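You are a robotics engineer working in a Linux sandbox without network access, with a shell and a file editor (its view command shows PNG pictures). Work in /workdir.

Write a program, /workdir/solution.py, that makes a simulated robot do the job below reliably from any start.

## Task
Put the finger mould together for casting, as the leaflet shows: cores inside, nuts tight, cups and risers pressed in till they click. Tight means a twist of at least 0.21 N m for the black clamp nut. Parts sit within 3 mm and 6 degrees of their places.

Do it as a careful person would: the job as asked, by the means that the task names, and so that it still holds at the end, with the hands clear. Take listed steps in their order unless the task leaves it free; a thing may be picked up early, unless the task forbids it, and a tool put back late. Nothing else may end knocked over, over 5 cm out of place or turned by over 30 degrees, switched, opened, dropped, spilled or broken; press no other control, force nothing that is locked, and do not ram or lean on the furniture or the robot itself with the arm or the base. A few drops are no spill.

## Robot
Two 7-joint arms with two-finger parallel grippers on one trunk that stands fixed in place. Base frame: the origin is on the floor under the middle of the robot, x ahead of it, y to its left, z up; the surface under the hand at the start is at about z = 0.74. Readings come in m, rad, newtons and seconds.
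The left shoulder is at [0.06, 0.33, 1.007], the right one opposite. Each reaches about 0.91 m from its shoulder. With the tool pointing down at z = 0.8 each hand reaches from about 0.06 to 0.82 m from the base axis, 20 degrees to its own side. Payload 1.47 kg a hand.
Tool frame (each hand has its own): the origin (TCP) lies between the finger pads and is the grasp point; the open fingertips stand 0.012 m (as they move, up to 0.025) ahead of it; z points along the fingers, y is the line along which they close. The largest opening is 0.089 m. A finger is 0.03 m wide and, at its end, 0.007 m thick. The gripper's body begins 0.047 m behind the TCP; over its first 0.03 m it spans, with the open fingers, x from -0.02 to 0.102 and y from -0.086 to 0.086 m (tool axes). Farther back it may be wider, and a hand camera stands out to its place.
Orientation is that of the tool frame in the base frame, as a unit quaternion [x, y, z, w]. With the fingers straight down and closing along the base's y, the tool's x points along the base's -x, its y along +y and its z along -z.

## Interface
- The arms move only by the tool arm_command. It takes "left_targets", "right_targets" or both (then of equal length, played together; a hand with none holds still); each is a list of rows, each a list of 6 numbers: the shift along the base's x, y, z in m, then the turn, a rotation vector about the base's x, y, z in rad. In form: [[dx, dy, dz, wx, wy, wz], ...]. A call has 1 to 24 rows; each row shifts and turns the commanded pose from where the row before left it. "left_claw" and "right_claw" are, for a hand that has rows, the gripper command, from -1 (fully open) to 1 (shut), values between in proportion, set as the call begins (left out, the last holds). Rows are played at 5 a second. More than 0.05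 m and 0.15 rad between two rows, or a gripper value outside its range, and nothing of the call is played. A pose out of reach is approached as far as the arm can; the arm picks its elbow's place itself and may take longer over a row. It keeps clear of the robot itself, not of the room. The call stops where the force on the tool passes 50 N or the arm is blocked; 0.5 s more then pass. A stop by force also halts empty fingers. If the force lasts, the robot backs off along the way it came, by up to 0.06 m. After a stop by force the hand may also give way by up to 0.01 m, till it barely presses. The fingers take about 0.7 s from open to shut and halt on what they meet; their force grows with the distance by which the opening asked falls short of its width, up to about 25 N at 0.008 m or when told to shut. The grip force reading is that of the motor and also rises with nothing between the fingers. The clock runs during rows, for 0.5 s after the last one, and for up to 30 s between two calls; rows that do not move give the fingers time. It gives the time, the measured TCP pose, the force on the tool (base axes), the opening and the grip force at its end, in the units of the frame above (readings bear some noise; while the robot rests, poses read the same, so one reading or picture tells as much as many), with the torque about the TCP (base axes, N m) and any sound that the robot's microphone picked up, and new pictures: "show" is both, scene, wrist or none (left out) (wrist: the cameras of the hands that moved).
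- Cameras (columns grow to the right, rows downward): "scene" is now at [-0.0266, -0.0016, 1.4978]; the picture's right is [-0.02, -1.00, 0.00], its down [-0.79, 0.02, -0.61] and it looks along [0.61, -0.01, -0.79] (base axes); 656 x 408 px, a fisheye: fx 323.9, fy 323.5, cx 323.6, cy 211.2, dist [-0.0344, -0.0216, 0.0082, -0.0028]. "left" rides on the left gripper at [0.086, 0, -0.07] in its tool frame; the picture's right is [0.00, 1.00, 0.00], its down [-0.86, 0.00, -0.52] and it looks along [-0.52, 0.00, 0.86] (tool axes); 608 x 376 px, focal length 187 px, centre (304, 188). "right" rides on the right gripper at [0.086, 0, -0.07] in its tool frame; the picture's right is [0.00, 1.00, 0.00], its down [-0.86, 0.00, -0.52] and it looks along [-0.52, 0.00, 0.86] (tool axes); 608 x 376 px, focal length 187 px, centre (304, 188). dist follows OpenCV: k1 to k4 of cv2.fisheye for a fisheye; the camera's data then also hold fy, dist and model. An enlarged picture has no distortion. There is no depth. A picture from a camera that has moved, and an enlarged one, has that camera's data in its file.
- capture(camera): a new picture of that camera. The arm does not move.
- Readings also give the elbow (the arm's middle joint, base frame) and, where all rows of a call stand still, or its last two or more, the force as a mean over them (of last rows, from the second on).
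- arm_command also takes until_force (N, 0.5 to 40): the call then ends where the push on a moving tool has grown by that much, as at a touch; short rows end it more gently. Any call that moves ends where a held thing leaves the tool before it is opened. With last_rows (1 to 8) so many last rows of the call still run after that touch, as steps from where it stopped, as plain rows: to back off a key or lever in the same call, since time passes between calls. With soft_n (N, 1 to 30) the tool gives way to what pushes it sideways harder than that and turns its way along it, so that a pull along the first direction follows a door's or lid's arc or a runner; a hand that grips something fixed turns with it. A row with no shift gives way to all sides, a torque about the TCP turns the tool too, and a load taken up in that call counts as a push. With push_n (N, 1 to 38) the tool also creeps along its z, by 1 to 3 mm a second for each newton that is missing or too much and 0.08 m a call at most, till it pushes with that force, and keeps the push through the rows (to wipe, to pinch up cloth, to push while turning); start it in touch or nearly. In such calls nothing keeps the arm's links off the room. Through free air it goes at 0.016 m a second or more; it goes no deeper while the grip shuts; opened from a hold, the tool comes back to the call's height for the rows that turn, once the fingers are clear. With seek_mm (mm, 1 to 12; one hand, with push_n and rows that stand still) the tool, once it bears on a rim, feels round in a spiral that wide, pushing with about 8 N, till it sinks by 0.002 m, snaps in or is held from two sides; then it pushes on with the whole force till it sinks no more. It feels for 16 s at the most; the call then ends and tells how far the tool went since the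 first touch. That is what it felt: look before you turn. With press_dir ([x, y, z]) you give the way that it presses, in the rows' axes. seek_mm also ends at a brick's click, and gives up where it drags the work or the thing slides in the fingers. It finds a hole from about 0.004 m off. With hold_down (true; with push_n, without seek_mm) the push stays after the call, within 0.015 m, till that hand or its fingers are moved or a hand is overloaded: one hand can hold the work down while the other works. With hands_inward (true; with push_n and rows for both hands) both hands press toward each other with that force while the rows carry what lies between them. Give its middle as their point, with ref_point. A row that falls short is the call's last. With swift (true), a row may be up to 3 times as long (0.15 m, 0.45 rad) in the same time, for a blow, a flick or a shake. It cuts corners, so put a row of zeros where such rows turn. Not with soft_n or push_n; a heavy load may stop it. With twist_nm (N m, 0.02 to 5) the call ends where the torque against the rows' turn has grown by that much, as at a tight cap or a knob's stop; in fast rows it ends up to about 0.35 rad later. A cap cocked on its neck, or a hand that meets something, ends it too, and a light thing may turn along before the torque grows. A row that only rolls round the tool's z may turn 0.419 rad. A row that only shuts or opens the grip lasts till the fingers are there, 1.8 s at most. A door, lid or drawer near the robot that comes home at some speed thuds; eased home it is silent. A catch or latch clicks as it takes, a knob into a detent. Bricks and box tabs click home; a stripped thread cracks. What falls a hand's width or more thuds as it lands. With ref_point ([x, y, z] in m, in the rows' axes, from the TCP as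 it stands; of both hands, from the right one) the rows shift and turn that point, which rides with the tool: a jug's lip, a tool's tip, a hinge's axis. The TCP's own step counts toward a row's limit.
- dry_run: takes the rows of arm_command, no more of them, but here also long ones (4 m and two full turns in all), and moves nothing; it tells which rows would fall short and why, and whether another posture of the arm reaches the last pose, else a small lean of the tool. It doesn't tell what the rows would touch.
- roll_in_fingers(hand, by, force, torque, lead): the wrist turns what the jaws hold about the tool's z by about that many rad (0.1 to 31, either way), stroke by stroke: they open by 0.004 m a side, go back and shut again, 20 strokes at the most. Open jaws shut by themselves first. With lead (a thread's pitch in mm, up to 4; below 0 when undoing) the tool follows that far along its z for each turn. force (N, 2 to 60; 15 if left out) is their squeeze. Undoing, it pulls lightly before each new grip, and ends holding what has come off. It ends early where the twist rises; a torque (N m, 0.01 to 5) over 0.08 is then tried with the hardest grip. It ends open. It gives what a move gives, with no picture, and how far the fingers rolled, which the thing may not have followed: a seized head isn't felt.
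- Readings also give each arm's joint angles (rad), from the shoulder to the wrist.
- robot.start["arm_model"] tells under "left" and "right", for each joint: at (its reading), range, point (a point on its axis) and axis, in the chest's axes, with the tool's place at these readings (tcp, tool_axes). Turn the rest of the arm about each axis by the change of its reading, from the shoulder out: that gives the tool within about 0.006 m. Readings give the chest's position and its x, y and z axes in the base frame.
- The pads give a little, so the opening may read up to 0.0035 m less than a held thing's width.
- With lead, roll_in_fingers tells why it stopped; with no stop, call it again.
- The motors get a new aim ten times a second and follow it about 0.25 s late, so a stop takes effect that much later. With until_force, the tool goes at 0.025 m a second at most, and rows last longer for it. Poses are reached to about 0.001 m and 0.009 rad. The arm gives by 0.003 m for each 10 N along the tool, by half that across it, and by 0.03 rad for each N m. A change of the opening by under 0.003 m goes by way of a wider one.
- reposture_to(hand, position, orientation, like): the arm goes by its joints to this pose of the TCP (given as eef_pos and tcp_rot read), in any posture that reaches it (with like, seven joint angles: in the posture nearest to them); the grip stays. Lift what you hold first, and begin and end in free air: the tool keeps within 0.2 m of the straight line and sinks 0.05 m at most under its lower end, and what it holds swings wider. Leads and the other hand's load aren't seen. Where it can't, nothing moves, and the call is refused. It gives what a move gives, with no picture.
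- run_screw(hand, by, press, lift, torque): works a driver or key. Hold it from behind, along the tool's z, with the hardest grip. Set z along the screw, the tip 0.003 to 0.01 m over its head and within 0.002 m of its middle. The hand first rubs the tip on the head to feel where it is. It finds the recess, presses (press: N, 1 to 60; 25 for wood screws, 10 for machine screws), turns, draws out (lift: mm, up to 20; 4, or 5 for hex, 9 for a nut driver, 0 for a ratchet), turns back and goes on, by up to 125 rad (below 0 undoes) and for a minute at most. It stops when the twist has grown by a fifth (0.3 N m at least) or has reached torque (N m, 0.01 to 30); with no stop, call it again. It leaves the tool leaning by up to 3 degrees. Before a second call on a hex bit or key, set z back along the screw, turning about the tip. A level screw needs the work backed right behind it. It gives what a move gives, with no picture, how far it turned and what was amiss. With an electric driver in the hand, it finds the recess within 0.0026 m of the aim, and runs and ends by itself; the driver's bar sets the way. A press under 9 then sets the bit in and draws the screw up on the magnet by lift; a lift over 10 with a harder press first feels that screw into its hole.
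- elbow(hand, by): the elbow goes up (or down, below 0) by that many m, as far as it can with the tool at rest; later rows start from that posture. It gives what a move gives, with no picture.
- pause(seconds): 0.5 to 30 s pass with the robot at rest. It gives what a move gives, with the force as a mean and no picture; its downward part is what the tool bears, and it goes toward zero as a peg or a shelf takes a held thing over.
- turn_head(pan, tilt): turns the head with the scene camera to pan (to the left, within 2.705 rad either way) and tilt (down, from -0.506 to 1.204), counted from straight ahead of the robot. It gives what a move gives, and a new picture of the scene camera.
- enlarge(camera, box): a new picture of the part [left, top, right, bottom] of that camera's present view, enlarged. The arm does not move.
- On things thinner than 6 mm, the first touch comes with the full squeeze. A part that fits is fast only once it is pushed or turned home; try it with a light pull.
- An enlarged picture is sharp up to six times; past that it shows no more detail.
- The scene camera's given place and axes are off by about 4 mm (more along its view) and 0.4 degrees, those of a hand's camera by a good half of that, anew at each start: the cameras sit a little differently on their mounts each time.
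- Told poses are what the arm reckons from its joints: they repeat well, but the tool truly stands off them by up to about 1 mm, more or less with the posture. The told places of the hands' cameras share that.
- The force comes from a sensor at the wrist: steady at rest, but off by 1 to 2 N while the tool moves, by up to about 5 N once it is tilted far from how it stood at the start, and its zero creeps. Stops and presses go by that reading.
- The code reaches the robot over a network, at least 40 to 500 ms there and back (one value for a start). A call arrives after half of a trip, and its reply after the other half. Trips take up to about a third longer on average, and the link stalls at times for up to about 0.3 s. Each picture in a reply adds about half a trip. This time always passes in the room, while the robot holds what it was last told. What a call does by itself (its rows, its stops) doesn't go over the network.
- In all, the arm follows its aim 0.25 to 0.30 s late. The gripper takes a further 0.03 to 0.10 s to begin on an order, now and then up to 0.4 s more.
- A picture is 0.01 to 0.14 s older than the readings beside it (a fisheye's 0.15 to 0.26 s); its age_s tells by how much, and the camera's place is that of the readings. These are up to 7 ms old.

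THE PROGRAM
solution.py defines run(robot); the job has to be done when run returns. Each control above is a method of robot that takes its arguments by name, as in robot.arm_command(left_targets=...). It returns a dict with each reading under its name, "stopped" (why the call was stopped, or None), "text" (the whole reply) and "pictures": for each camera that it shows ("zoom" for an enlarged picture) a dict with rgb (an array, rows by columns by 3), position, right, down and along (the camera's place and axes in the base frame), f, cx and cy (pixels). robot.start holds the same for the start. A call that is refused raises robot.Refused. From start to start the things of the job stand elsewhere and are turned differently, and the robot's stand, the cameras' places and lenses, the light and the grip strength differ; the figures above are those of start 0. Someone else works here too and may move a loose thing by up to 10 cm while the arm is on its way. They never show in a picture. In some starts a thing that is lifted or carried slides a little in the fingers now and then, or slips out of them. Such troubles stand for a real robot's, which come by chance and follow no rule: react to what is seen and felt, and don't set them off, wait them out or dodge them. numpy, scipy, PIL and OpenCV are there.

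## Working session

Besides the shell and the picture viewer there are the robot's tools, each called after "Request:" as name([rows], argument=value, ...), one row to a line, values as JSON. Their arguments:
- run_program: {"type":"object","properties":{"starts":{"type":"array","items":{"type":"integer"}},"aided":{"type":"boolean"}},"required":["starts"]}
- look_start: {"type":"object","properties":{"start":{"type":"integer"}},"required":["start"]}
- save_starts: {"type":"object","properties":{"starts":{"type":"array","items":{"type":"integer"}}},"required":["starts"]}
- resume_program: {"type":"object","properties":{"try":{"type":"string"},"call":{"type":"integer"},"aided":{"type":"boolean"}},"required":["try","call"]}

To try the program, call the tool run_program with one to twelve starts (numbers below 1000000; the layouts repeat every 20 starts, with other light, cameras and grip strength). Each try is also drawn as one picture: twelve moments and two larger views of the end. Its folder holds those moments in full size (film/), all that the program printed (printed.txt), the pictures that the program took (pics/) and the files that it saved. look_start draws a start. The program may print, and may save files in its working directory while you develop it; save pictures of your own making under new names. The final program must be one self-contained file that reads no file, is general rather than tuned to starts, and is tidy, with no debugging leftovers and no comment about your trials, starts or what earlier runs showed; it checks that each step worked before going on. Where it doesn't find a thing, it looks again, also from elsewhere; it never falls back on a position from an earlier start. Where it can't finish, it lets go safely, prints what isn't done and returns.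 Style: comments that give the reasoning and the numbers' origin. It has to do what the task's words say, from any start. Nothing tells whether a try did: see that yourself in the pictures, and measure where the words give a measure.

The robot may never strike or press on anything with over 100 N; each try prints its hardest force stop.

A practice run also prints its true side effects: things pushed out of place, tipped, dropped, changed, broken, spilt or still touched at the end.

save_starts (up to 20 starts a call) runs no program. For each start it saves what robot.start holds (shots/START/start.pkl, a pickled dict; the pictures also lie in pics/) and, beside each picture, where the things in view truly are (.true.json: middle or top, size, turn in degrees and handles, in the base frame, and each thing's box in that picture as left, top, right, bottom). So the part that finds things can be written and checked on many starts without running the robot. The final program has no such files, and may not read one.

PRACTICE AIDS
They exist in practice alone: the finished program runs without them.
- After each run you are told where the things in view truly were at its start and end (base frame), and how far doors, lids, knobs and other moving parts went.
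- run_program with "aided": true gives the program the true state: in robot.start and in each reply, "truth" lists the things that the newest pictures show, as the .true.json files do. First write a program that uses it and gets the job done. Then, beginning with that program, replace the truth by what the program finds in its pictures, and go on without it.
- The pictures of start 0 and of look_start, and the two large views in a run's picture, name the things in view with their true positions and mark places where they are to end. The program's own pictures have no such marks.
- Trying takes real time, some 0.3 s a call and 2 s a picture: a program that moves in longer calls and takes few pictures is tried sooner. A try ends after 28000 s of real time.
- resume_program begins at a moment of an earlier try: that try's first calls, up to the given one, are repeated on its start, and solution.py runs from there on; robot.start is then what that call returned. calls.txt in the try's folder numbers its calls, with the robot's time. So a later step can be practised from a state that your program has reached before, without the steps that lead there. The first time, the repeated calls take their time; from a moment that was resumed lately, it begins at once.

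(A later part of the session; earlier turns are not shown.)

```bash
cd /workdir; cat src/e_arm.py
```

```text
# ---------------------------------------------------------------------------
# The arms.
# ---------------------------------------------------------------------------

DOWN = np.diag([-1.0, 1.0, -1.0])
OPEN = 0.0888
SHOULDERS = {"left": np.array([0.06, 0.33, 1.007]), "right": np.array([0.06, -0.33, 1.007])}
# Link sizes, from the joint axes in robot.start["arm_model"].
UPPER_ARM, FOREARM, FOREARM_KINK, WRIST_BACK, WRIST_SIDE = 0.2977, 0.3512, 0.2225, 0.2468, 0.076
# From shoulder to wrist the stretched arm spans 0.649 m.
LONGEST_SPAN = 0.64
# The force reading wanders by 1 to 2 N each way in a move, so 5 N is the lightest sure touch.
TOUCH = 5


class Mishap(Exception):
    """A step didn't go as meant. It is tried again from what is then seen."""


class Drop(Mishap):
    """A part has left the fingers, over this point."""

    def __init__(self, shape, point):
        super().__init__(f"the {shape.name} has left the fingers")
        self.shape, self.point = shape, point * [1, 1, 0] + TABLE * EZ


def ahead(opening):
    """How far the fingertips stand ahead of the TCP: the fingers swing on links."""
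    return np.interp(opening, [0, 0.011, 0.027, 0.044, 0.067, 0.089], [0.0245, 0.0251, 0.0251, 0.0239, 0.0197, 0.0124])


def upright(p, yaw):
    """A tool pose with the fingers straight down and the camera on the side given by yaw."""
    return pose(p, turn(EZ * (yaw + np.pi)) @ DOWN)


@lru_cache(None)
def gripper(shut, opened):
    """Points on the gripper (tool frame) as it goes between two openings, and the room to leave under each."""
    def strip(a, b, xs, room, step):
        line = np.linspace(a, b, int(np.linalg.norm(np.subtract(b, a)) / step) + 2)
        return [(x, side * y, z, room) for y, z in line for x in xs for side in (1, -1)]

    w, tip = opened / 2 / MM, ahead(shut) / MM
    rows = strip((shut / 2 / MM, tip), (w + 7, tip), np.linspace(-15.5, 15.5, 7), 0.7, 4)
    for y in (w, w + 7):
        rows += strip((y, tip - 3), (y, tip - 40), (-15.5, 15.5), 0.7, 6)
    rows += strip((w + 13.5, tip - 8.5), (w + 34, tip - 60), (-8, 8), 0.7, 6)
    rows += strip((w + 34, tip - 60), (54 + 0.72 * w, -41 - 0.44 * w), (-12, 12), 4, 6)
    rows += strip((0, -47), (51, -47), (-20, 0, 18, 37), 5, 12) + strip((0, -62), (17, -62), (55, 70, 89, 108), 5, 12)
    rows += strip((51, -47), (51, -165), (-24, 38), 8, 20) + strip((0, -105), (17, -105), (108,), 5, 12)
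    # Opposite the camera sits a box.
    rows += strip((0, -72), (18, -72), (-40,), 4, 9) + strip((0, -165), (38, -165), (-38,), 8, 19)
    for y in (0, 9, 18):
        rows += strip((y, -72), (y, -122), (-56,), 4, 10)
    # The wrist stands out to a side that changes with the posture, so it counts as a disc.
    rows += [(*115 * heading(a)[:2], -250, 15) for a in np.arange(24) * np.pi / 12]
    rows = np.array(rows) * MM
    return rows[:, :3], rows[:, 3]


class Jaws:
    """The edges of the fully open fingers that their own camera sees. They tell how it sits on its mount."""
    LINES = np.array([[(-11, 44.4, 10.45), (12, 44.4, 10.45)], [(-14.86, 44.4, 8), (-14.86, 44.4, -22)],
                      [(15.25, 51.4, 9), (15.25, 51.4, -4)], [(13, 47.5, 12.15), (13, 50.3, 12.15)],
                      [(7, 58.47, 1), (7, 58.47, -20)]]) * MM

    def __init__(self):
        ends = np.vstack([self.LINES, self.LINES * [1, -1, 1]])
        self.points = np.vstack([np.linspace(a, b, 12) for a, b in ends])
        self.tangents = np.repeat(unit(ends[:, 1] - ends[:, 0]), 12, 0)
        self.middle, self.radius = self.points.mean(0), 0.05

    def outline(self, eye):
        return self.points, self.tangents, np.ones(len(self.points))


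class Posture:
    """How an arm with its elbow at the top holds each of some tool poses."""

    def __init__(self, shoulder, tools):
        p, x, z = tools[..., :3, 3], tools[..., :3, 0], tools[..., :3, 2]
        forearm = unit((p - shoulder) * [1, 1, 0])
        for _ in range(10):
            self.side = unit(forearm - z * dot(forearm, z))
            span = p - WRIST_BACK * z - WRIST_SIDE * self.side - shoulder
            length, self.out = np.sqrt(dot(span, span)), unit(span * [1, 1, 0])
            fold = np.arccos(np.clip((length ** 2 + FOREARM ** 2 - UPPER_ARM ** 2) / (2 * length * FOREARM), -1, 1))
            pitch = np.arcsin(span[..., 2:] / length) - fold - FOREARM_KINK
            forearm = self.out * np.cos(pitch) + EZ * np.sin(pitch)
        under = self.out * np.sin(pitch) - EZ * np.cos(pitch)
        self.span = length[..., 0]
        self.swivel = np.arctan2(dot(z, np.cross(forearm, under)), dot(z, under))[..., 0]
        self.bend = np.arccos(np.clip(dot(forearm, z), -1, 1))[..., 0]
        self.roll = -np.arctan2(dot(np.cross(self.side, x), z), dot(self.side, x))[..., 0]

    @property
    def strain(self):
        """A cost that grows toward the stretched arm, the last joint's ends and the straight wrist."""
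        roll, swivel = np.abs(self.roll), np.abs(self.swivel)
        cost = (40 * np.maximum(self.span - 0.6, 0) + 30 * np.maximum(0.3 - self.span, 0) + 0.1 * roll
                + 1.5 * np.maximum(roll - 1.8, 0) + 4 * np.maximum(0.6 - self.bend, 0) + 2 * np.maximum(swivel - 1.2, 0))
        fair = (self.span < LONGEST_SPAN) & (self.span > 0.19) & (roll < 2.6) & (self.bend > 0.35) & (swivel < 1.9)
        return np.where(fair, cost, np.inf)


def blend(A, B, share):
    return shifted(turned(A, share * rotvec(B[:3, :3] @ A[:3, :3].T)), share * (B[:3, 3] - A[:3, 3]))


def steps(A, B, step):
    """Even rows from A to B."""
    count = int(np.ceil(max(gap(A, B)[0] / step, gap(A, B)[1] / 0.1, 0.5)))
    return [blend(A, B, (k + 1) / count) for k in range(count)]


def paced(way):
    """Rows along a way, at nine tenths of the longest row allowed, with a soft start and end."""
    effort = np.r_[0, np.cumsum([max(d / 0.045, a / 0.135, 1e-9) for d, a in map(gap, way, way[1:])])]
    if effort[-1] < 0.15:
        return [way[-1]]
    count = int(np.ceil(effort[-1])) + 2
    speed = np.minimum(3, np.minimum(np.arange(1, count + 1), np.arange(count, 0, -1)))
    marks = np.interp(np.cumsum(speed) / speed.sum() * effort[-1], effort, np.arange(len(way)))
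    return [blend(way[int(k)], way[min(int(k) + 1, len(way) - 1)], k % 1) for k in marks]


class Load:
    """What a hand holds: the part's shape, the grip that was meant, and the tool's pose G in the part's frame."""

    def __init__(self, shape, grip, G):
        self.shape, self.grip, self.G = shape, grip, G


class Hand:
    def __init__(self, robot, name, state):
        self.robot, self.name, self.state = robot, name, state
        self.shoulder, self.load, self.sounds = SHOULDERS[name], None, ""
        # Rows are steps of the commanded pose, which no reading tells; it is reckoned here.
        self.aim = self.pose
        self.rest = upright((0.22, 0.72 * np.sign(self.shoulder[1]), 1.05), 0)
        # The camera in the tool frame: as the robot tells it (a running mean), and as it truly sits. For the
        # latter, a view of the fingers counts if it shows a greater share of their edges than the trust.
        self.told, self.sightings = inverse(self.pose) @ View(state["pictures"][name]).told, 1
        self.camera, self.trust = self.told, 0.7

    def read(self, key):
        return np.array(self.state[f"{self.name}_{key}"])

    @property
    def pose(self):
        return pose(self.read("eef_pos"), Rotation.from_quat(self.read("tcp_rot")).as_matrix())

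    @property
    def opening(self):
        return float(self.read("opening"))

    def call(self, control, **arguments):
        reply = getattr(self.robot, control)(**arguments)
        self.state.update(reply)
        self.sounds += str(reply.get("heard") or "")
        return reply

    def rows(self, chain):
        return {f"{self.name}_targets": [[*map(float, B[:3, 3] - A[:3, 3]), *map(float, rotvec(B[:3, :3] @ A[:3, :3].T))]
                                         for A, B in zip(chain, chain[1:])]}

    def play(self, poses, opening=None, **feel):
        """Go through these poses. A stop is a mishap, unless the call is one that feels for something."""
        claw = {} if opening is None else {f"{self.name}_claw": float(np.clip(1 - 2 * opening / OPEN, -1, 1))}
        for first in range(0, len(poses), 24):
            chain = [self.aim, *poses[first:first + 24]]
            reply = self.call("arm_command", **self.rows(chain), **claw, **feel)
            self.aim, claw = chain[-1], {}
            distance, angle = gap(self.aim, self.pose)
            if reply["stopped"] or "push_n" in feel or distance > 4 * MM or angle > 0.05:
                self.aim = self.pose
                break
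            # The joints stick by up to 1 mm, at random; only a share of what is read is drift of the reckoning.
            self.aim = blend(self.aim, self.pose, 0.35)
        if self.load and self.opening < 0.55 * self.load.grip.width:
            shape, self.load = self.load.shape, None
            raise Drop(shape, self.pose[:3, 3])
        if reply["stopped"] and not feel:
            raise Mishap(f"the {self.name} hand was stopped: {reply['stopped']}")
        return reply

    def go(self, T, opening=None):
        self.play(paced([self.aim, T]), opening)

    def claw(self, opening):
        self.play([self.aim], opening)

    def lift(self, height):
        """Straight up; slowly over the first 12 mm, where the fingers or their load are still among things."""
        clear = shifted(self.aim, min(height, 12 * MM) * EZ)
        self.play(steps(self.aim, clear, 4 * MM) + paced([clear, shifted(self.aim, height * EZ)]))

    def seek(self, force, width):
        """Feel round for a hole, in a spiral of this many mm, and push into it."""
        self.play([self.aim] * 2, push_n=force, seek_mm=width, press_dir=[0, 0, -1])

    def roll(self, by, **how):
        reply = self.call("roll_in_fingers", hand=self.name, by=by, force=15, **how)
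        self.aim = self.pose
        return reply

    def sweep(self, A, B, count=60):
        """Poses from A to B that pass the shoulder at a distance and turn the last joint within its range."""
        s = np.linspace(0, 1, count)[:, None]
        rolls = Posture(self.shoulder, np.array([A, B])).roll
        if A is self.aim:
            now = self.read("joint angles")[6] * np.sign(self.shoulder[1])
            rolls[0] = now + wrap(rolls[0] - now)
        tools = np.tile(np.eye(4), (count, 1, 1))
        p = A[:3, 3] + s * (B[:3, 3] - A[:3, 3])
        out = (p - self.shoulder) * [1, 1, 0]
        radius = np.sqrt(dot(out, out))
        tools[:, :3, 3] = p + unit(out) * np.maximum(min(0.35, radius[0, 0], radius[-1, 0]) - radius, 0)
        z = tools[:, :3, 2] = unit(A[:3, 2] + s * (B[:3, 2] - A[:3, 2]))
        side, roll = Posture(self.shoulder, tools).side, rolls[0] + s * (rolls[1] - rolls[0])
        x = tools[:, :3, 0] = side * np.cos(roll) - np.cross(z, side) * np.sin(roll)
        tools[:, :3, 1] = np.cross(z, x)
        return tools

    def lack(self, tools, terrain, clear):
        """How much higher each tool pose must be for the hand and its load to clear the terrain by that much."""
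        widths = [self.load.grip.width] if self.load else [0.0, OPEN / 2, OPEN]
        points = [gripper(width, width)[0] for width in widths]
        points += [carry(inverse(self.load.G), self.load.shape.skin)] if self.load else []
        points = carry_each(tools, np.vstack(points))
        return np.max(terrain.under(points, -1) + clear - points[..., 2], 1)

    def above(self, T, height, terrain):
        """The pose over T by that height, or by as much more as clears the terrain."""
        return shifted(T, max(height, self.lack(T[None], terrain, 10 * MM)[0]) * EZ)

    def drawn_in(self, tools):
        """Tool poses, each moved toward the shoulder by as much as the arm would be overstretched."""
        tools, posture = tools.copy(), Posture(self.shoulder, tools)
        tools[..., :3, 3] -= posture.out * np.maximum(posture.span - LONGEST_SPAN + MM, 0)[..., None]
        return tools

    def travel(self, T, terrain, opening=None):
        """To T, 25 mm clear of all things (10 mm on a short way), and no higher: what slips out shouldn't fall far."""
        T = self.drawn_in(T)
        way = self.sweep(self.aim, T)
        short = gap(self.aim, T)[0] < 0.03 and gap(self.aim, T)[1] < 0.3
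        along = np.cumsum([0] + [d + 0.1 * a for d, a in map(gap, way, way[1:])])
        for _ in range(2):
            need = way[:, 2, 3] + self.lack(way, terrain, 10 * MM if short else 25 * MM)
            ramps = need - 0.6 * np.maximum(np.abs(along[:, None] - along) - 0.04, 0)
            way[:, 2, 3] = np.maximum(way[:, 2, 3], ramps.max(1))
            way = self.drawn_in(way)
        self.play(paced([self.aim, way[0]]) + paced(way) + paced([way[-1], T]), opening)
        for again in (True, False):
            distance, angle = gap(self.pose, T)
            if distance < 4 * MM and angle < 0.03:
                return
            if again and distance < 0.05:
                self.raise_elbow()
                self.go(T)
        raise Mishap(f"the {self.name} hand fell short of its aim")

    def park(self, terrain):
        """Out of the other hand's way, and out of the head camera's view of the table."""
        if gap(self.pose, self.rest)[0] > 0.02:
            self.travel(self.rest, terrain, None if self.load else OPEN)

    def raise_elbow(self, beyond=0.0):
        """The elbow drifts as the arm works, but poses are planned with it at the top."""
        out = Posture(self.shoulder, self.pose).out
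        if abs(np.cross(out, self.read("elbow") - self.shoulder)[2]) > beyond:
            self.call("elbow", hand=self.name, by=0.2)

    def reaches(self, stops):
        """Whether the arm itself says that it can go through these poses."""
        chain = [self.aim]
        for T in stops:
            chain += [T] if gap(chain[-1], T)[1] < 0.01 else list(self.sweep(chain[-1], T, 9)[1:])
        try:
            return "fall short" not in self.robot.dry_run(**self.rows(chain))["text"]
        except self.robot.Refused:
            return False

    def look(self, points, margin=8):
        """An enlarged view (six times at the most) that takes in these points."""
        q = carry(inverse(self.pose @ self.camera), points)
        half = np.array([304, 188])
        uv = half + 187 * q[:, :2] / np.maximum(q[:, 2:], 0.01)
        low, high = np.clip([uv.min(0) - margin, uv.max(0) + margin], 0, 2 * half)
        reach = half * np.clip(np.max((high - low) / half / 2), 1 / 6, 1)
        middle = np.clip((low + high) / 2, reach, 2 * half - reach)
        reply = self.call("enlarge", camera=self.name, box=[int(v) for v in (*(middle - reach), *(middle + reach))])
        view = View(reply["pictures"]["zoom"])
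        # The camera's told pose is finer than the tool's reading, so the tool's pose is taken from it.
        self.sightings += 1
        self.told = blend(self.told, inverse(self.pose) @ view.told, 1 / self.sightings)
        view.tool = view.told @ inverse(self.told)
        view.frame = view.tool @ self.camera
        # The pads swell round what they hold, and hide up to a millimetre of it on each side.
        tip = pose((0, self.opening / 2 - 1.2 * MM * bool(self.load), ahead(self.opening)))
        view.blinds = [Thing(FINGER, view.tool @ tip), Thing(FINGER, view.tool @ flat(0, 0, 0, np.pi) @ tip), Thing(PALM, view.tool)]
        return view

    def calibrate(self):
        """Find the camera's true pose from the open fingers. Returns whether they were seen well."""
        jaws = Jaws()
        view = self.look(carry(self.pose, jaws.points), 20)
        view.blinds = []
        # A finger has like edges 3 mm apart, and the camera may be off by more; so the fit is begun from all round.
        fits = [Thing(jaws, view.tool @ pose(np.array(by) * 3.5 * MM)) for by in product((-1, 0, 1), repeat=3)]
        for reach in (4 * MM, 2 * MM):
            fits = [fit(jaws, found.pose, [view], 0.004, 0.006, reach, pivot=self.camera[:3, 3], prior=view.tool) for found in fits]
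        found = best(fits)
        if found.score > self.trust:
            self.camera, self.trust = inverse(found.pose) @ view.frame, found.score
        return found.score > 0.9
```

```bash
cd /workdir; cat src/d_find.py; cat src/a_geometry.py
```

```text
# ---------------------------------------------------------------------------
# Finding the things on the table.
# ---------------------------------------------------------------------------

def mosaic(views, low, high, grain=0.55 * MM):
    """Pictures from one eye, joined into a view that looks straight down on a part of the table."""
    def lens(f, centre):
        return np.array([[f, 0, centre[0]], [0, f, centre[1]], [0, 0, 1]])

    eye = views[0].eye
    size = np.round((np.subtract(high, low))[::-1] / grain).astype(int)
    f, centre = (eye[2] - TABLE) / grain, (high - eye[:2])[::-1] / grain
    total = np.zeros((size[1], size[0], 4), np.float32)
    for view in views:
        H = lens(view.f, view.centre) @ view.frame[:3, :3].T @ np.array([-EY, -EX, -EZ]) @ np.linalg.inv(lens(f, centre))
        across, down = (np.minimum(np.arange(n), np.arange(n)[::-1]).clip(0, 60) ** 2 for n in view.size)
        feather = np.outer(down, across).astype(np.float32)[..., None]
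        total += cv2.warpPerspective(np.dstack([view.rgb * feather, feather]), H, tuple(size),
                                     flags=cv2.INTER_LINEAR | cv2.WARP_INVERSE_MAP)
    plain = np.median(views[0].rgb, (0, 1)).astype(np.float32)
    rgb = ((total[..., :3] + plain) / (total[..., 3:] + 1)).astype(np.uint8)
    return View(dict(rgb=rgb, f=f, cx=centre[0] + 0.5, cy=centre[1] + 0.5, position=eye,
                     right=-EY, down=-EX, along=-EZ), blinds=views[0].blinds)


def paints(rgb):
    """Masks of the parts' colours. Ratios hold in any light; colour casts move them by about 0.1."""
    r, g, b = np.moveaxis(np.log(cv2.blur(rgb, (3, 3)).astype(np.float32) + 8), 2, 0)
    dark = np.maximum(r, b) < np.percentile(g[::4, ::4], 70) - 0.55
    masks = {"red": (r - g > 0.5) & (g - b < 0.3), "orange": (r - b > 0.7) & (g - b > 0.25),
             "blue": (b - r > 0.45) & (b - g > 0.12), "black": dark & (np.abs(r - b) < 0.3),
             "grey": ~dark & (np.abs(r - b) < 0.35), "brown": (r - b > 0.3) & (r - g < 0.45), "dark": dark}
    return {name: mask.astype(np.uint8) for name, mask in masks.items()}


# The tilts (degrees) at which a part can rest on a level: where two of its rims touch it, or a face.
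TILTS = {DOWEL: (0, 90), RISER: (0, 90, 180), CUP: (0, 68.3, 180), NUT: (0, 90, 47, 180), CORE: (0, 90, 180, 270)}


def bottom(shape, T):
    rims = np.vstack([shape.hoops[:, :3]] + [solid.corners for solid in shape.solids if isinstance(solid, Prism)])
    return carry(T, rims)[:, 2].min()


def resting(shape, tilt=0.0):
    """The shape tipped by tilt (degrees) about its y, with its middle over the origin, lying on z = 0."""
    T = pose(R=turn(EY * np.radians(tilt)))
    return shifted(T, (-carry(T, shape.middle)[0], 0, -bottom(shape, T)))


def levelled(shape, T):
    """T, tipped about the part's middle into the nearest of its TILTS."""
    side = EX if shape is CORE else unit(T[2, :3] * [1, 1, 0])
    ups = [T[:3, :3] @ (np.sin(tilt) * side + np.cos(tilt) * EZ) for tilt in np.radians(TILTS.get(shape, (0,)) + (180,) * (shape is DOWEL))]
    return turned(T, between(max(ups, key=lambda up: up[2]), EZ), carry(T, shape.middle))


def spun(T, count, span=2 * np.pi, first=0.0):
    return [flat(0, 0, 0, first + span * k / count) @ T for k in range(count)]


def ways_to_lie(shape):
    """The poses to look for, in groups. The tilts are those at which two rims of a part touch the table."""
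    if shape is RACK:
        return [spun(np.eye(4), 33, 1.32, -0.64)]
    if shape in (PLATE, ORANGE, GREY, BLOCK):
        return [spun(np.eye(4), 60, np.pi)]
    tilts = TILTS.get(shape, (0,))
    lying = [spun(resting(shape, tilt), *((18, np.pi) if shape is DOWEL else (30,))) for tilt in tilts if tilt % 180]
    return [[resting(shape, tilt) for tilt in tilts if not tilt % 180]] + lying


def all_ways(shape):
    """Poses at every slant, for a part that may have fallen onto anything."""
    tilts = np.arange(0, 91 if shape in (DOWEL, WASHER) else 181, 15)
    return [spun(resting(shape, tilt), max(1, round(30 * np.sin(np.radians(tilt))))) for tilt in tilts]


def settle(thing, views, others=(), reach=3 * MM):
    """Fit a thing whose height and tilt are known."""
    if thing.shape is CORE:
        return fit(CORE, thing.pose, views, (0.01, 0.01, 0.1 * MM), (0.002, 0.002, 0.15), reach, others=others)
    upright = thing.pose[2, 2] > 0.99
    return fit(thing.shape, thing.pose, views, (0.02, 0.02, 0.0005 if upright else 0.001),
               (0.004, 0.004, 0.3) if upright else (0.03, 0.03, 0.3), reach, others=others)


def fit_freely(shape, T, views, others=(), reach=3 * MM):
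    """Fit a thing that may rest on anything, at any slant."""
    return fit(shape, T, views, 0.01, 0.15, reach, others=others)


def grounded(thing, eye, others):
    """A fit leaves height and tilt a little off. A part that nearly rests on a level is made to rest on it."""
    if thing.shape is CORE:
        return thing
    T = levelled(thing.shape, thing.pose)
    rise = Terrain([other for other in others if other.shape is not CORE]).under(thing.middle) - bottom(thing.shape, T)
    # A standing part may be deep in a hole; for a lying one there is no such doubt.
    if gap(T, thing.pose)[1] > 0.1 or abs(rise) > (2.5 * MM if abs(T[2, 2]) > 0.9 else 5 * MM):
        return thing
    return Thing(thing.shape, slid(T, thing.middle, eye, rise), thing.score)


def best(things):
    return max(things, key=lambda thing: thing.score)


def core_poses(head, tip, eye, slack):
    """Poses of a core whose ends are seen from the eye in line with these two points."""
    poses = []
    for head_height in TABLE + np.arange(0, 76, 3) * MM:
        for tip_height in TABLE + np.arange(0, 140, 3) * MM:
            a, b = (eye + (p - eye) * (z - eye[2]) / (p[2] - eye[2]) for p, z in ((head, head_height), (tip, tip_height)))
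            if abs(np.linalg.norm(b - a) - CORE_LENGTH) < slack:
                y = unit(b - a)
                x = unit(np.cross(y, EZ + 1e-6 * EX))
                poses.append(pose((a + b) / 2, np.array([x, y, np.cross(x, y)]).T))
    return poses


def rolled(T, count=4):
    return [T @ pose(R=turn(EY * 2 * np.pi * k / count)) for k in range(count)]


class Search:
    """Slides outlines over a mosaic and counts how many of their points meet an edge of the right slant."""
    SLANTS = 12

    def __init__(self, view):
        self.view, self.paints = view, paints(view.rgb)
        du, dv = view.slopes
        uu, uv, vv = (np.einsum("ijk,ijk->ij", a, b) for a, b in ((du, du), (du, dv), (dv, dv)))
        self.edges = np.zeros((self.SLANTS, *uu.shape), np.uint8)
        for k in range(self.SLANTS):
            c, s = (float(v) for v in heading(k * np.pi / self.SLANTS)[:2])
            across = np.maximum(uu * c * c + 2 * uv * c * s + vv * s * s, 0)
            strength = np.maximum(np.sqrt(across) - 1.5 * np.sqrt(np.maximum(uu + vv - across, 0)), 0)
            strength *= strength > 0.4 * cv2.dilate(strength, np.ones((9, 9)))
            self.edges[k] = 255 * strength ** 2 / (strength ** 2 + float(1.5 * view.faint) ** 2)
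        for blind in view.blinds:
            self.claim(blind, True)

    def claim(self, thing, whole):
        """What one thing explains can't count for another: its edges, or all that it covers."""
        used = np.zeros(self.edges.shape[1:], np.uint8)
        for solid in thing.shape.solids if whole else ():
            corners = self.view.project(carry(thing.pose, solid.corners)).clip(-1e4, 1e4)
            cv2.fillConvexPoly(used, cv2.convexHull(corners.astype(np.int32)), 1)
        for mask in self.paints.values():
            mask[used > 0] = 0
        points, tangents, _ = self.view.edges(thing.shape, thing.pose)
        dashes = self.view.project(points[:, None] + tangents[:, None] * thing.shape.step * np.array([[-0.5], [0.5]]))
        cv2.polylines(used, dashes.round().astype(np.int32), False, 1, 5)
        self.edges[:, used > 0] = 0

    def claim_lines(self):
        """A straight edge of over 60 mm is no small part's; two of them would pass for a lying peg."""
        length = 0.06 * self.view.f / (self.view.eye[2] - TABLE)
        lines = cv2.HoughLinesP(np.uint8(self.edges.max(0) > 128), 1, np.pi / 360, int(0.8 * length), None, length, 2)
        for u, v, u2, v2 in [] if lines is None else lines.reshape(-1, 4).tolist():
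            slant = round(np.arctan2(u2 - u, v - v2) * self.SLANTS / np.pi)
            for k in range(slant - 2, slant + 3):
                cv2.line(self.edges[k % self.SLANTS], (u, v), (u2, v2), 0, 5)

    def scores(self, maps, shape, T, places):
        """The match of the shape at T, shifted to each of these places, which lie on one level."""
        view, centre = self.view, places.mean(0)
        points, tangents, weight = shape.outline(carry(inverse(T), view.eye - centre))
        points, tangents = carry(T, points) + centre, tangents @ T[:3, :3].T
        pick = np.flatnonzero(view.holds(view.project(points), -300))
        pick = pick[::max(1, len(pick) // 45)]
        if len(pick) < 10:
            return np.zeros(len(places))
        uv = view.project(points[pick])
        along = view.project(points[pick] + MM * tangents[pick]) - uv
        slant = np.round(np.arctan2(along[:, 0], -along[:, 1]) * self.SLANTS / np.pi) % self.SLANTS
        # Looking straight down, a shift over the table is a shift in the picture, scaled by the height.
        scale = np.float32(view.f / (points[pick, 2] - view.eye[2]))
        u, v = (np.outer(np.float32(places[:, 1 - k] - centre[1 - k]), scale) + np.float32(uv[:, k]) for k in (0, 1))
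        v = v.clip(0, int(view.size[1]) - 1) + np.float32(slant * view.size[1])
        return cv2.remap(maps, u, v, cv2.INTER_NEAREST) @ np.float32(weight[pick] / weight[pick].sum()) / 127 - 1

    def candidates(self, shape, floor, count, ways=ways_to_lie):
        """The likeliest poses of a shape, count for each way to lie; floor gives the ground's height at points."""
        view, big = self.view, shape.radius > 0.05
        # Big shapes are tried in coarser steps. Where edges are dense any outline meets some,
        # so the local mean is taken off.
        step, spread = (7, 11) if big else (3, 5)
        wide = (cv2.dilate(edges, np.ones((spread, spread))) for edges in self.edges)
        maps = np.vstack([cv2.addWeighted(w, 0.5, cv2.blur(w, (31, 31)), -0.3, 127) for w in wide])
        likely = self.paints[shape.paint] if shape.paint else np.ones_like(self.paints["grey"])
        likely = cv2.dilate(likely, np.ones((13, 13)))
        if not big:
            likely *= cv2.blur(self.edges.max(0), (61, 61)) > 10
        uv = np.argwhere(likely[::step, ::step])[:, ::-1] * step
        uv = uv[view.holds(uv, 35)]
        # What shows at a pixel may stand on any level that the line of sight passes over.
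        places = []
        for level in TABLE + np.arange(0, 0.08, 3 * MM):
            points = view.on_plane(uv, level + min(shape.middle[2], 0.012))
            points[:, 2] = floor(points)
            places.append(points[np.abs(points[:, 2] - level) < 1.51 * MM])
        places, found = np.vstack(places), []
        for poses in ways(shape):
            # An outline changes with the angle of view, so it is drawn anew for each patch of the table.
            width = 0.6 if big else 0.33 if len(poses) > 2 else 0.1
            patches = np.floor(places[:, :2] / (view.eye[2] - TABLE) / width) @ [1, 100]
            patches += 1e4 * np.round(places[:, 2] / (3 * MM))
            top, which = np.zeros(len(places)), np.zeros(len(places), int)
            for patch in np.unique(patches):
                near = np.flatnonzero(patches == patch)[:32000]
                table = np.array([self.scores(maps, shape, T, places[near]) for T in poses])
                top[near], which[near] = table.max(0), table.argmax(0)
            for _ in range(count):
                if top.max(initial=0) > 0.2:
                    k = top.argmax()
                    found.append(Thing(shape, shifted(poses[which[k]], places[k]), top[k]))
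                    top[np.linalg.norm(places - places[k], axis=1) < 0.015] = 0
        return found

    def level_fits(self, shape, level, sway):
        """Fits for a big shape that lies at about this level, and slants by about sway (rad)."""
        guesses = [guess.pose for guess in self.candidates(shape, lambda places: level, 3)]
        if shape in (ORANGE, GREY):
            guesses += [T @ flat(0, 0, 0, np.pi) for T in guesses]
        return [fit(shape, T, [self.view], (0.02, 0.02, 0.005), (sway, sway, 0.3), 5 * MM) for T in guesses]

    def large(self, shape, height=0.0, refuted=(), least=0.45):
        """The one thing of this shape, standing so high over the table, or None."""
        # The head camera's height is some mm off, which shows in a big thing's size: its height is left
        # free in the fit, and it is then slid along the line of sight to the level where it must be.
        view, level = self.view, TABLE + height
        fits = self.level_fits(shape, level, 0.008)
        if not fits or best(fits).score < least:
            return None
        thing = min(fits, key=lambda thing: self.rank(thing, refuted))
        self.claim(thing, False)
        return Thing(shape, flat(*view.on_plane(view.project(thing.pose[None, :3, 3]), level)[0], yaw_of(thing.pose)), thing.score)

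    def half(self, shape, refuted):
        """A loose half, or None. One that doesn't fit well on the table may have fallen onto other things."""
        lying = self.large(shape, 0, refuted, 0.8)
        if lying:
            return lying
        fits = [found for level in TABLE + np.arange(0, 61, 15) * MM for found in self.level_fits(shape, level, 0.1)]
        fits = [fit_freely(shape, found.pose, [self.view]) for found in sorted(fits, key=lambda thing: self.rank(thing, refuted))[:8]]
        if not fits or best(fits).score < 0.45:
            return None
        thing = min(fits, key=lambda thing: self.rank(thing, refuted))
        self.claim(thing, True)
        return thing

    def leaflet(self, beyond):
        """The card's foot is the straight step from table to white, 0.42 m long, behind x = beyond."""
        light = np.log(cv2.blur(self.view.rgb.mean(2).astype(np.float32), (3, 3)) + 8)
        x, along = np.meshgrid(beyond + np.arange(0, 0.3, 0.002), np.arange(-0.5, 0.7, 0.004), indexing="ij")
        found = []
        for yaw in np.arange(-0.4, 0.4, 0.008):
            feet = x[..., None] * EX + TABLE * EZ + along[..., None] * heading(yaw + np.pi / 2)
            inside, outside = (self.view.project(feet + by * MM * heading(yaw)) for by in (3, -7))
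            step = np.clip(lookup(light, inside) - lookup(light, outside), -0.12, 0.12) * self.view.holds(outside)
            step = ndimage.uniform_filter1d(step, 105, axis=1, mode="constant")
            k = np.unravel_index(step.argmax(), step.shape)
            found.append(Thing(LEAFLET, flat(*feet[k] - 2 * MM * heading(yaw), yaw), step[k] / 0.12))
        if best(found).score < 0.4:
            return None
        self.claim(best(found), True)
        return best(found)

    def small(self, wanted, bases, refuted):
        """Parts on the table or on the bases; wanted tells how many of each shape. Like ones compete for a place."""
        view, floor, fits = self.view, Terrain(bases).under, []
        for shape, count in wanted.items():
            guesses = self.candidates(shape, floor, count + 4) if count else []
            guesses += [Thing(shape, base.pose @ pose(np.array(seat) * MM), 0.55) for base in bases
                        for seat in SEATS.get((base.shape, shape), ())]
            for guess in guesses:
                thing = settle(guess, [view], bases, 2 * MM)
                # A rim has two edges, and a fit may lock on the wrong one: it is begun from all sides.
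                for side in (EX, -EX, EY, -EY) if thing.score < 0.8 else ():
                    again = settle(Thing(shape, shifted(guess.pose, 1.5 * MM * side)), [view], bases, 1.5 * MM)
                    thing = best([thing, again])
                body = view.project(carry(thing.pose, shape.body))[None]
                painted = lookup(self.paints[shape.paint] | self.paints["blue"], body).mean()
                # Any two parallel edges look like a lying part, so that takes more evidence than a standing one.
                thing.score = (thing.score + min(guess.score, 0.7)) / 2 * min(1, painted / 0.6)
                thing.score -= 0.08 * (thing.pose[2, 2] < 0.9)
                fits.append(grounded(thing, view.eye, bases))
        found = []
        for thing in sorted(fits, key=lambda thing: self.rank(thing, refuted)):
            alike = [other for other in found if other.shape is thing.shape]
            if thing.score > 0.42 and len(alike) < wanted[thing.shape] and all(self.apart(thing, other) for other in found):
                found.append(thing)
                self.claim(thing, True)
        return found

    def apart(self, a, b):
        """Whether two things show at different places of the picture."""
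        seen = self.view.on_plane(self.view.project(np.array([a.middle, b.middle])), TABLE)
        return np.linalg.norm(seen[0] - seen[1]) > min(0.03, 0.8 * (a.shape.high[0] + b.shape.high[0]))

    def rank(self, thing, refuted):
        """Good fits come first, but not where a close look has already found nothing."""
        return 0.15 * sum(other.shape is thing.shape and not self.apart(thing, other) for other in refuted) - thing.score

    def blue_bars(self):
        """The two ends (head first) of each straight blue bar. Bars that touch are told apart by their lines."""
        blue = self.paints["blue"]
        self.edges[:, cv2.dilate(blue, disc(3)) > 0] = 0
        thin = np.uint8(blue > cv2.dilate(cv2.erode(blue, np.ones((55, 55))), np.ones((95, 95))))[::2, ::2]
        count, patches = cv2.connectedComponents(cv2.dilate(thin, disc(1)))
        bars, chance = [], np.random.default_rng(0)
        for patch in np.flatnonzero(np.bincount(patches[thin > 0], minlength=count) > 300):
            points = self.view.on_plane(2.0 * np.argwhere((patches == patch) & (thin > 0))[:, ::-1], TABLE + 0.015)
            while len(points) > 300 and len(bars) < 8:
                a, b = points[chance.integers(len(points), size=(2, 400))]
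                aside = np.cross(points[::max(1, len(points) // 800)] - a[:, None], unit(b - a + 1e-9)[:, None])[..., 2]
                k = np.argmax(np.sum(np.abs(aside) < 0.006, 1))
                middle, way = a[k], unit(b[k] - a[k])
                for _ in range(3):
                    own = np.abs(np.cross(points - middle, way)[:, 2]) < 0.014
                    middle = points[own].mean(0)
                    way = np.linalg.svd(points[own] - middle, full_matrices=False)[2][0]
                along = (points[own] - middle) @ way
                if np.sum(along < along.min() + 0.02) < np.sum(along > along.max() - 0.02):
                    along, way = -along, -way
                bars.append((middle + way * (along.min() + 3 * MM), middle + way * (along.max() - MM)))
                points = points[~own]
        return bars

    def cores(self, bars, count, things):
        """A bar's place along the line of sight is taken as the lowest at which it clears the other things."""
        found, floor = [], Terrain(things).under
        for head, tip in bars:
            if any(thing.shape is CORE and np.linalg.norm(thing.middle - (head + tip) / 2) < 0.025 for thing in things):
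                continue
            poses = core_poses(head, tip, self.view.eye, 6 * MM)
            if poses:
                spine = np.array([carry(T, np.outer(np.linspace(-0.06, 0.06, 25), EY)) for T in poses])
                sunk = np.max(floor(spine) + 4 * MM - spine[..., 2], 1)
                T = poses[np.argmin(spine[..., 2].mean(1) + 5 * np.maximum(sunk, 0))]
                found.append(best([fit(CORE, R, [self.view], (0.01, 0.01, 0.002), 0.04, 4 * MM) for R in rolled(T)]))
        return sorted([core for core in found if core.score > 0.3], key=lambda core: -core.score)[:count]

    def leftovers(self, before, floor, near):
        """Up to five points round which edges are dense that nothing explains, the densest and nearest first. Edges
        that the earlier search saw too count for little; those of the orange half's cavities, for nothing."""
        edges = self.edges.max(0) * (1 - cv2.erode(self.paints["orange"], disc(3)))
        dense = cv2.blur(edges * np.where(cv2.dilate(before.edges.max(0), disc(3)) > 100, 0.1, 1), (61, 61))
        pixels = np.linalg.norm(np.indices(dense.shape).T - self.view.project(near)[::-1], axis=2).T
        dense *= np.exp(-(pixels * (self.view.eye[2] - TABLE) / self.view.f / 0.2) ** 2)
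        points = []
        while len(points) < 5 and dense.max() > 1.5:
            v, u = map(int, np.unravel_index(dense.argmax(), dense.shape))
            ray = self.view.on_plane(np.array([[u, v]]), TABLE + np.arange(0.09, 0, -3 * MM)[:, None])
            points.append(ray[np.argmax(ray[:, 2] < floor(ray) + 9 * MM)])
            cv2.circle(dense, (u, v), 75, 0, -1)
        return points

    def clutter(self, rack):
        """Boxes, 0.13 m tall, over what doesn't belong to the job: the dark pump to the right of the rack, and the
        brown cartons behind it. Gaps (lettering, labels) are closed; patches under 38 mm wide may be parts."""
        boxes = []
        for paint, gaps, behind, aside in (("dark", 13, 0, -0.11), ("brown", 61, 0.2, 0.4)):
            mask = cv2.morphologyEx(self.paints[paint], cv2.MORPH_CLOSE, np.ones((gaps, gaps)))
            mask = cv2.morphologyEx(mask, cv2.MORPH_OPEN, np.ones((69, 69)))
            for u, v, width, height, _ in cv2.connectedComponentsWithStats(mask)[2][1:]:
                near, far = self.view.on_plane(np.array([[u, v + height], [u + width, v]]), TABLE)
                if near[0] > rack.middle[0] + behind and near[1] < rack.middle[1] + aside:
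                    x, y, _ = (far - near) / MM
                    solid = box((0, max(x, 150)), (min(y, -300), 0), (0, 130))
                    boxes.append(Thing(Shape("clutter", [solid], step=50), pose(near)))
        for thing in boxes:
            self.claim(thing, True)
        return boxes
from functools import cached_property, lru_cache
from itertools import permutations, product, takewhile

import cv2
import numpy as np
from scipy import ndimage, optimize
from scipy.spatial.transform import Rotation

MM = 0.001
EX, EY, EZ = np.eye(3)
TABLE = 0.740


# ---------------------------------------------------------------------------
# Poses are 4 x 4 matrices, in metres, in the base frame unless named otherwise.
# ---------------------------------------------------------------------------

def unit(v):
    v = np.asarray(v, float)
    return v / np.maximum(np.linalg.norm(v, axis=-1, keepdims=True), 1e-12)


def dot(a, b):
    return np.sum(a * b, -1, keepdims=True)


def turn(rotvec):
    return cv2.Rodrigues(np.asarray(rotvec, float))[0]


def rotvec(R):
    return Rotation.from_matrix(R).as_rotvec()


def pose(p=(0, 0, 0), R=np.eye(3)):
    T = np.eye(4)
    T[:3, :3], T[:3, 3] = R, p
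    return T


def flat(x, y, z, yaw=0.0):
    return pose((x, y, z), turn(EZ * yaw))


def inverse(T):
    return pose(-T[:3, :3].T @ T[:3, 3], T[:3, :3].T)


def carry(T, points):
    return np.asarray(points) @ T[:3, :3].T + T[:3, 3]


def carry_each(poses, points):
    return points @ np.swapaxes(poses[:, :3, :3], 1, 2) + poses[:, None, :3, 3]


def shifted(T, by):
    return pose(T[:3, 3] + by, T[:3, :3])


def turned(T, by, about=None):
    about = T[:3, 3] if about is None else about
    R = turn(by)
    return pose(about + R @ (T[:3, 3] - about), R @ T[:3, :3])


def yaw_of(T):
    return np.arctan2(T[1, 0], T[0, 0])


def wrap(angle):
    return (angle + np.pi) % (2 * np.pi) - np.pi


def heading(angle):
    return np.array([np.cos(angle), np.sin(angle), 0.0])


def slid(T, point, eye, rise):
    """T moved along the eye's line of sight to point, until it stands higher by rise."""
    return shifted(T, (point - eye) * rise / (point[2] - eye[2]))


def between(a, b):
    """The smallest turn, as a rotation vector, that takes direction a to b."""
    axis = np.cross(a, b)
    return unit(axis) * np.arctan2(np.linalg.norm(axis), np.dot(a, b))


def gap(A, B):
    """Distance and angle between two poses."""
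    return np.linalg.norm(A[:3, 3] - B[:3, 3]), np.linalg.norm(rotvec(A[:3, :3] @ B[:3, :3].T))
```

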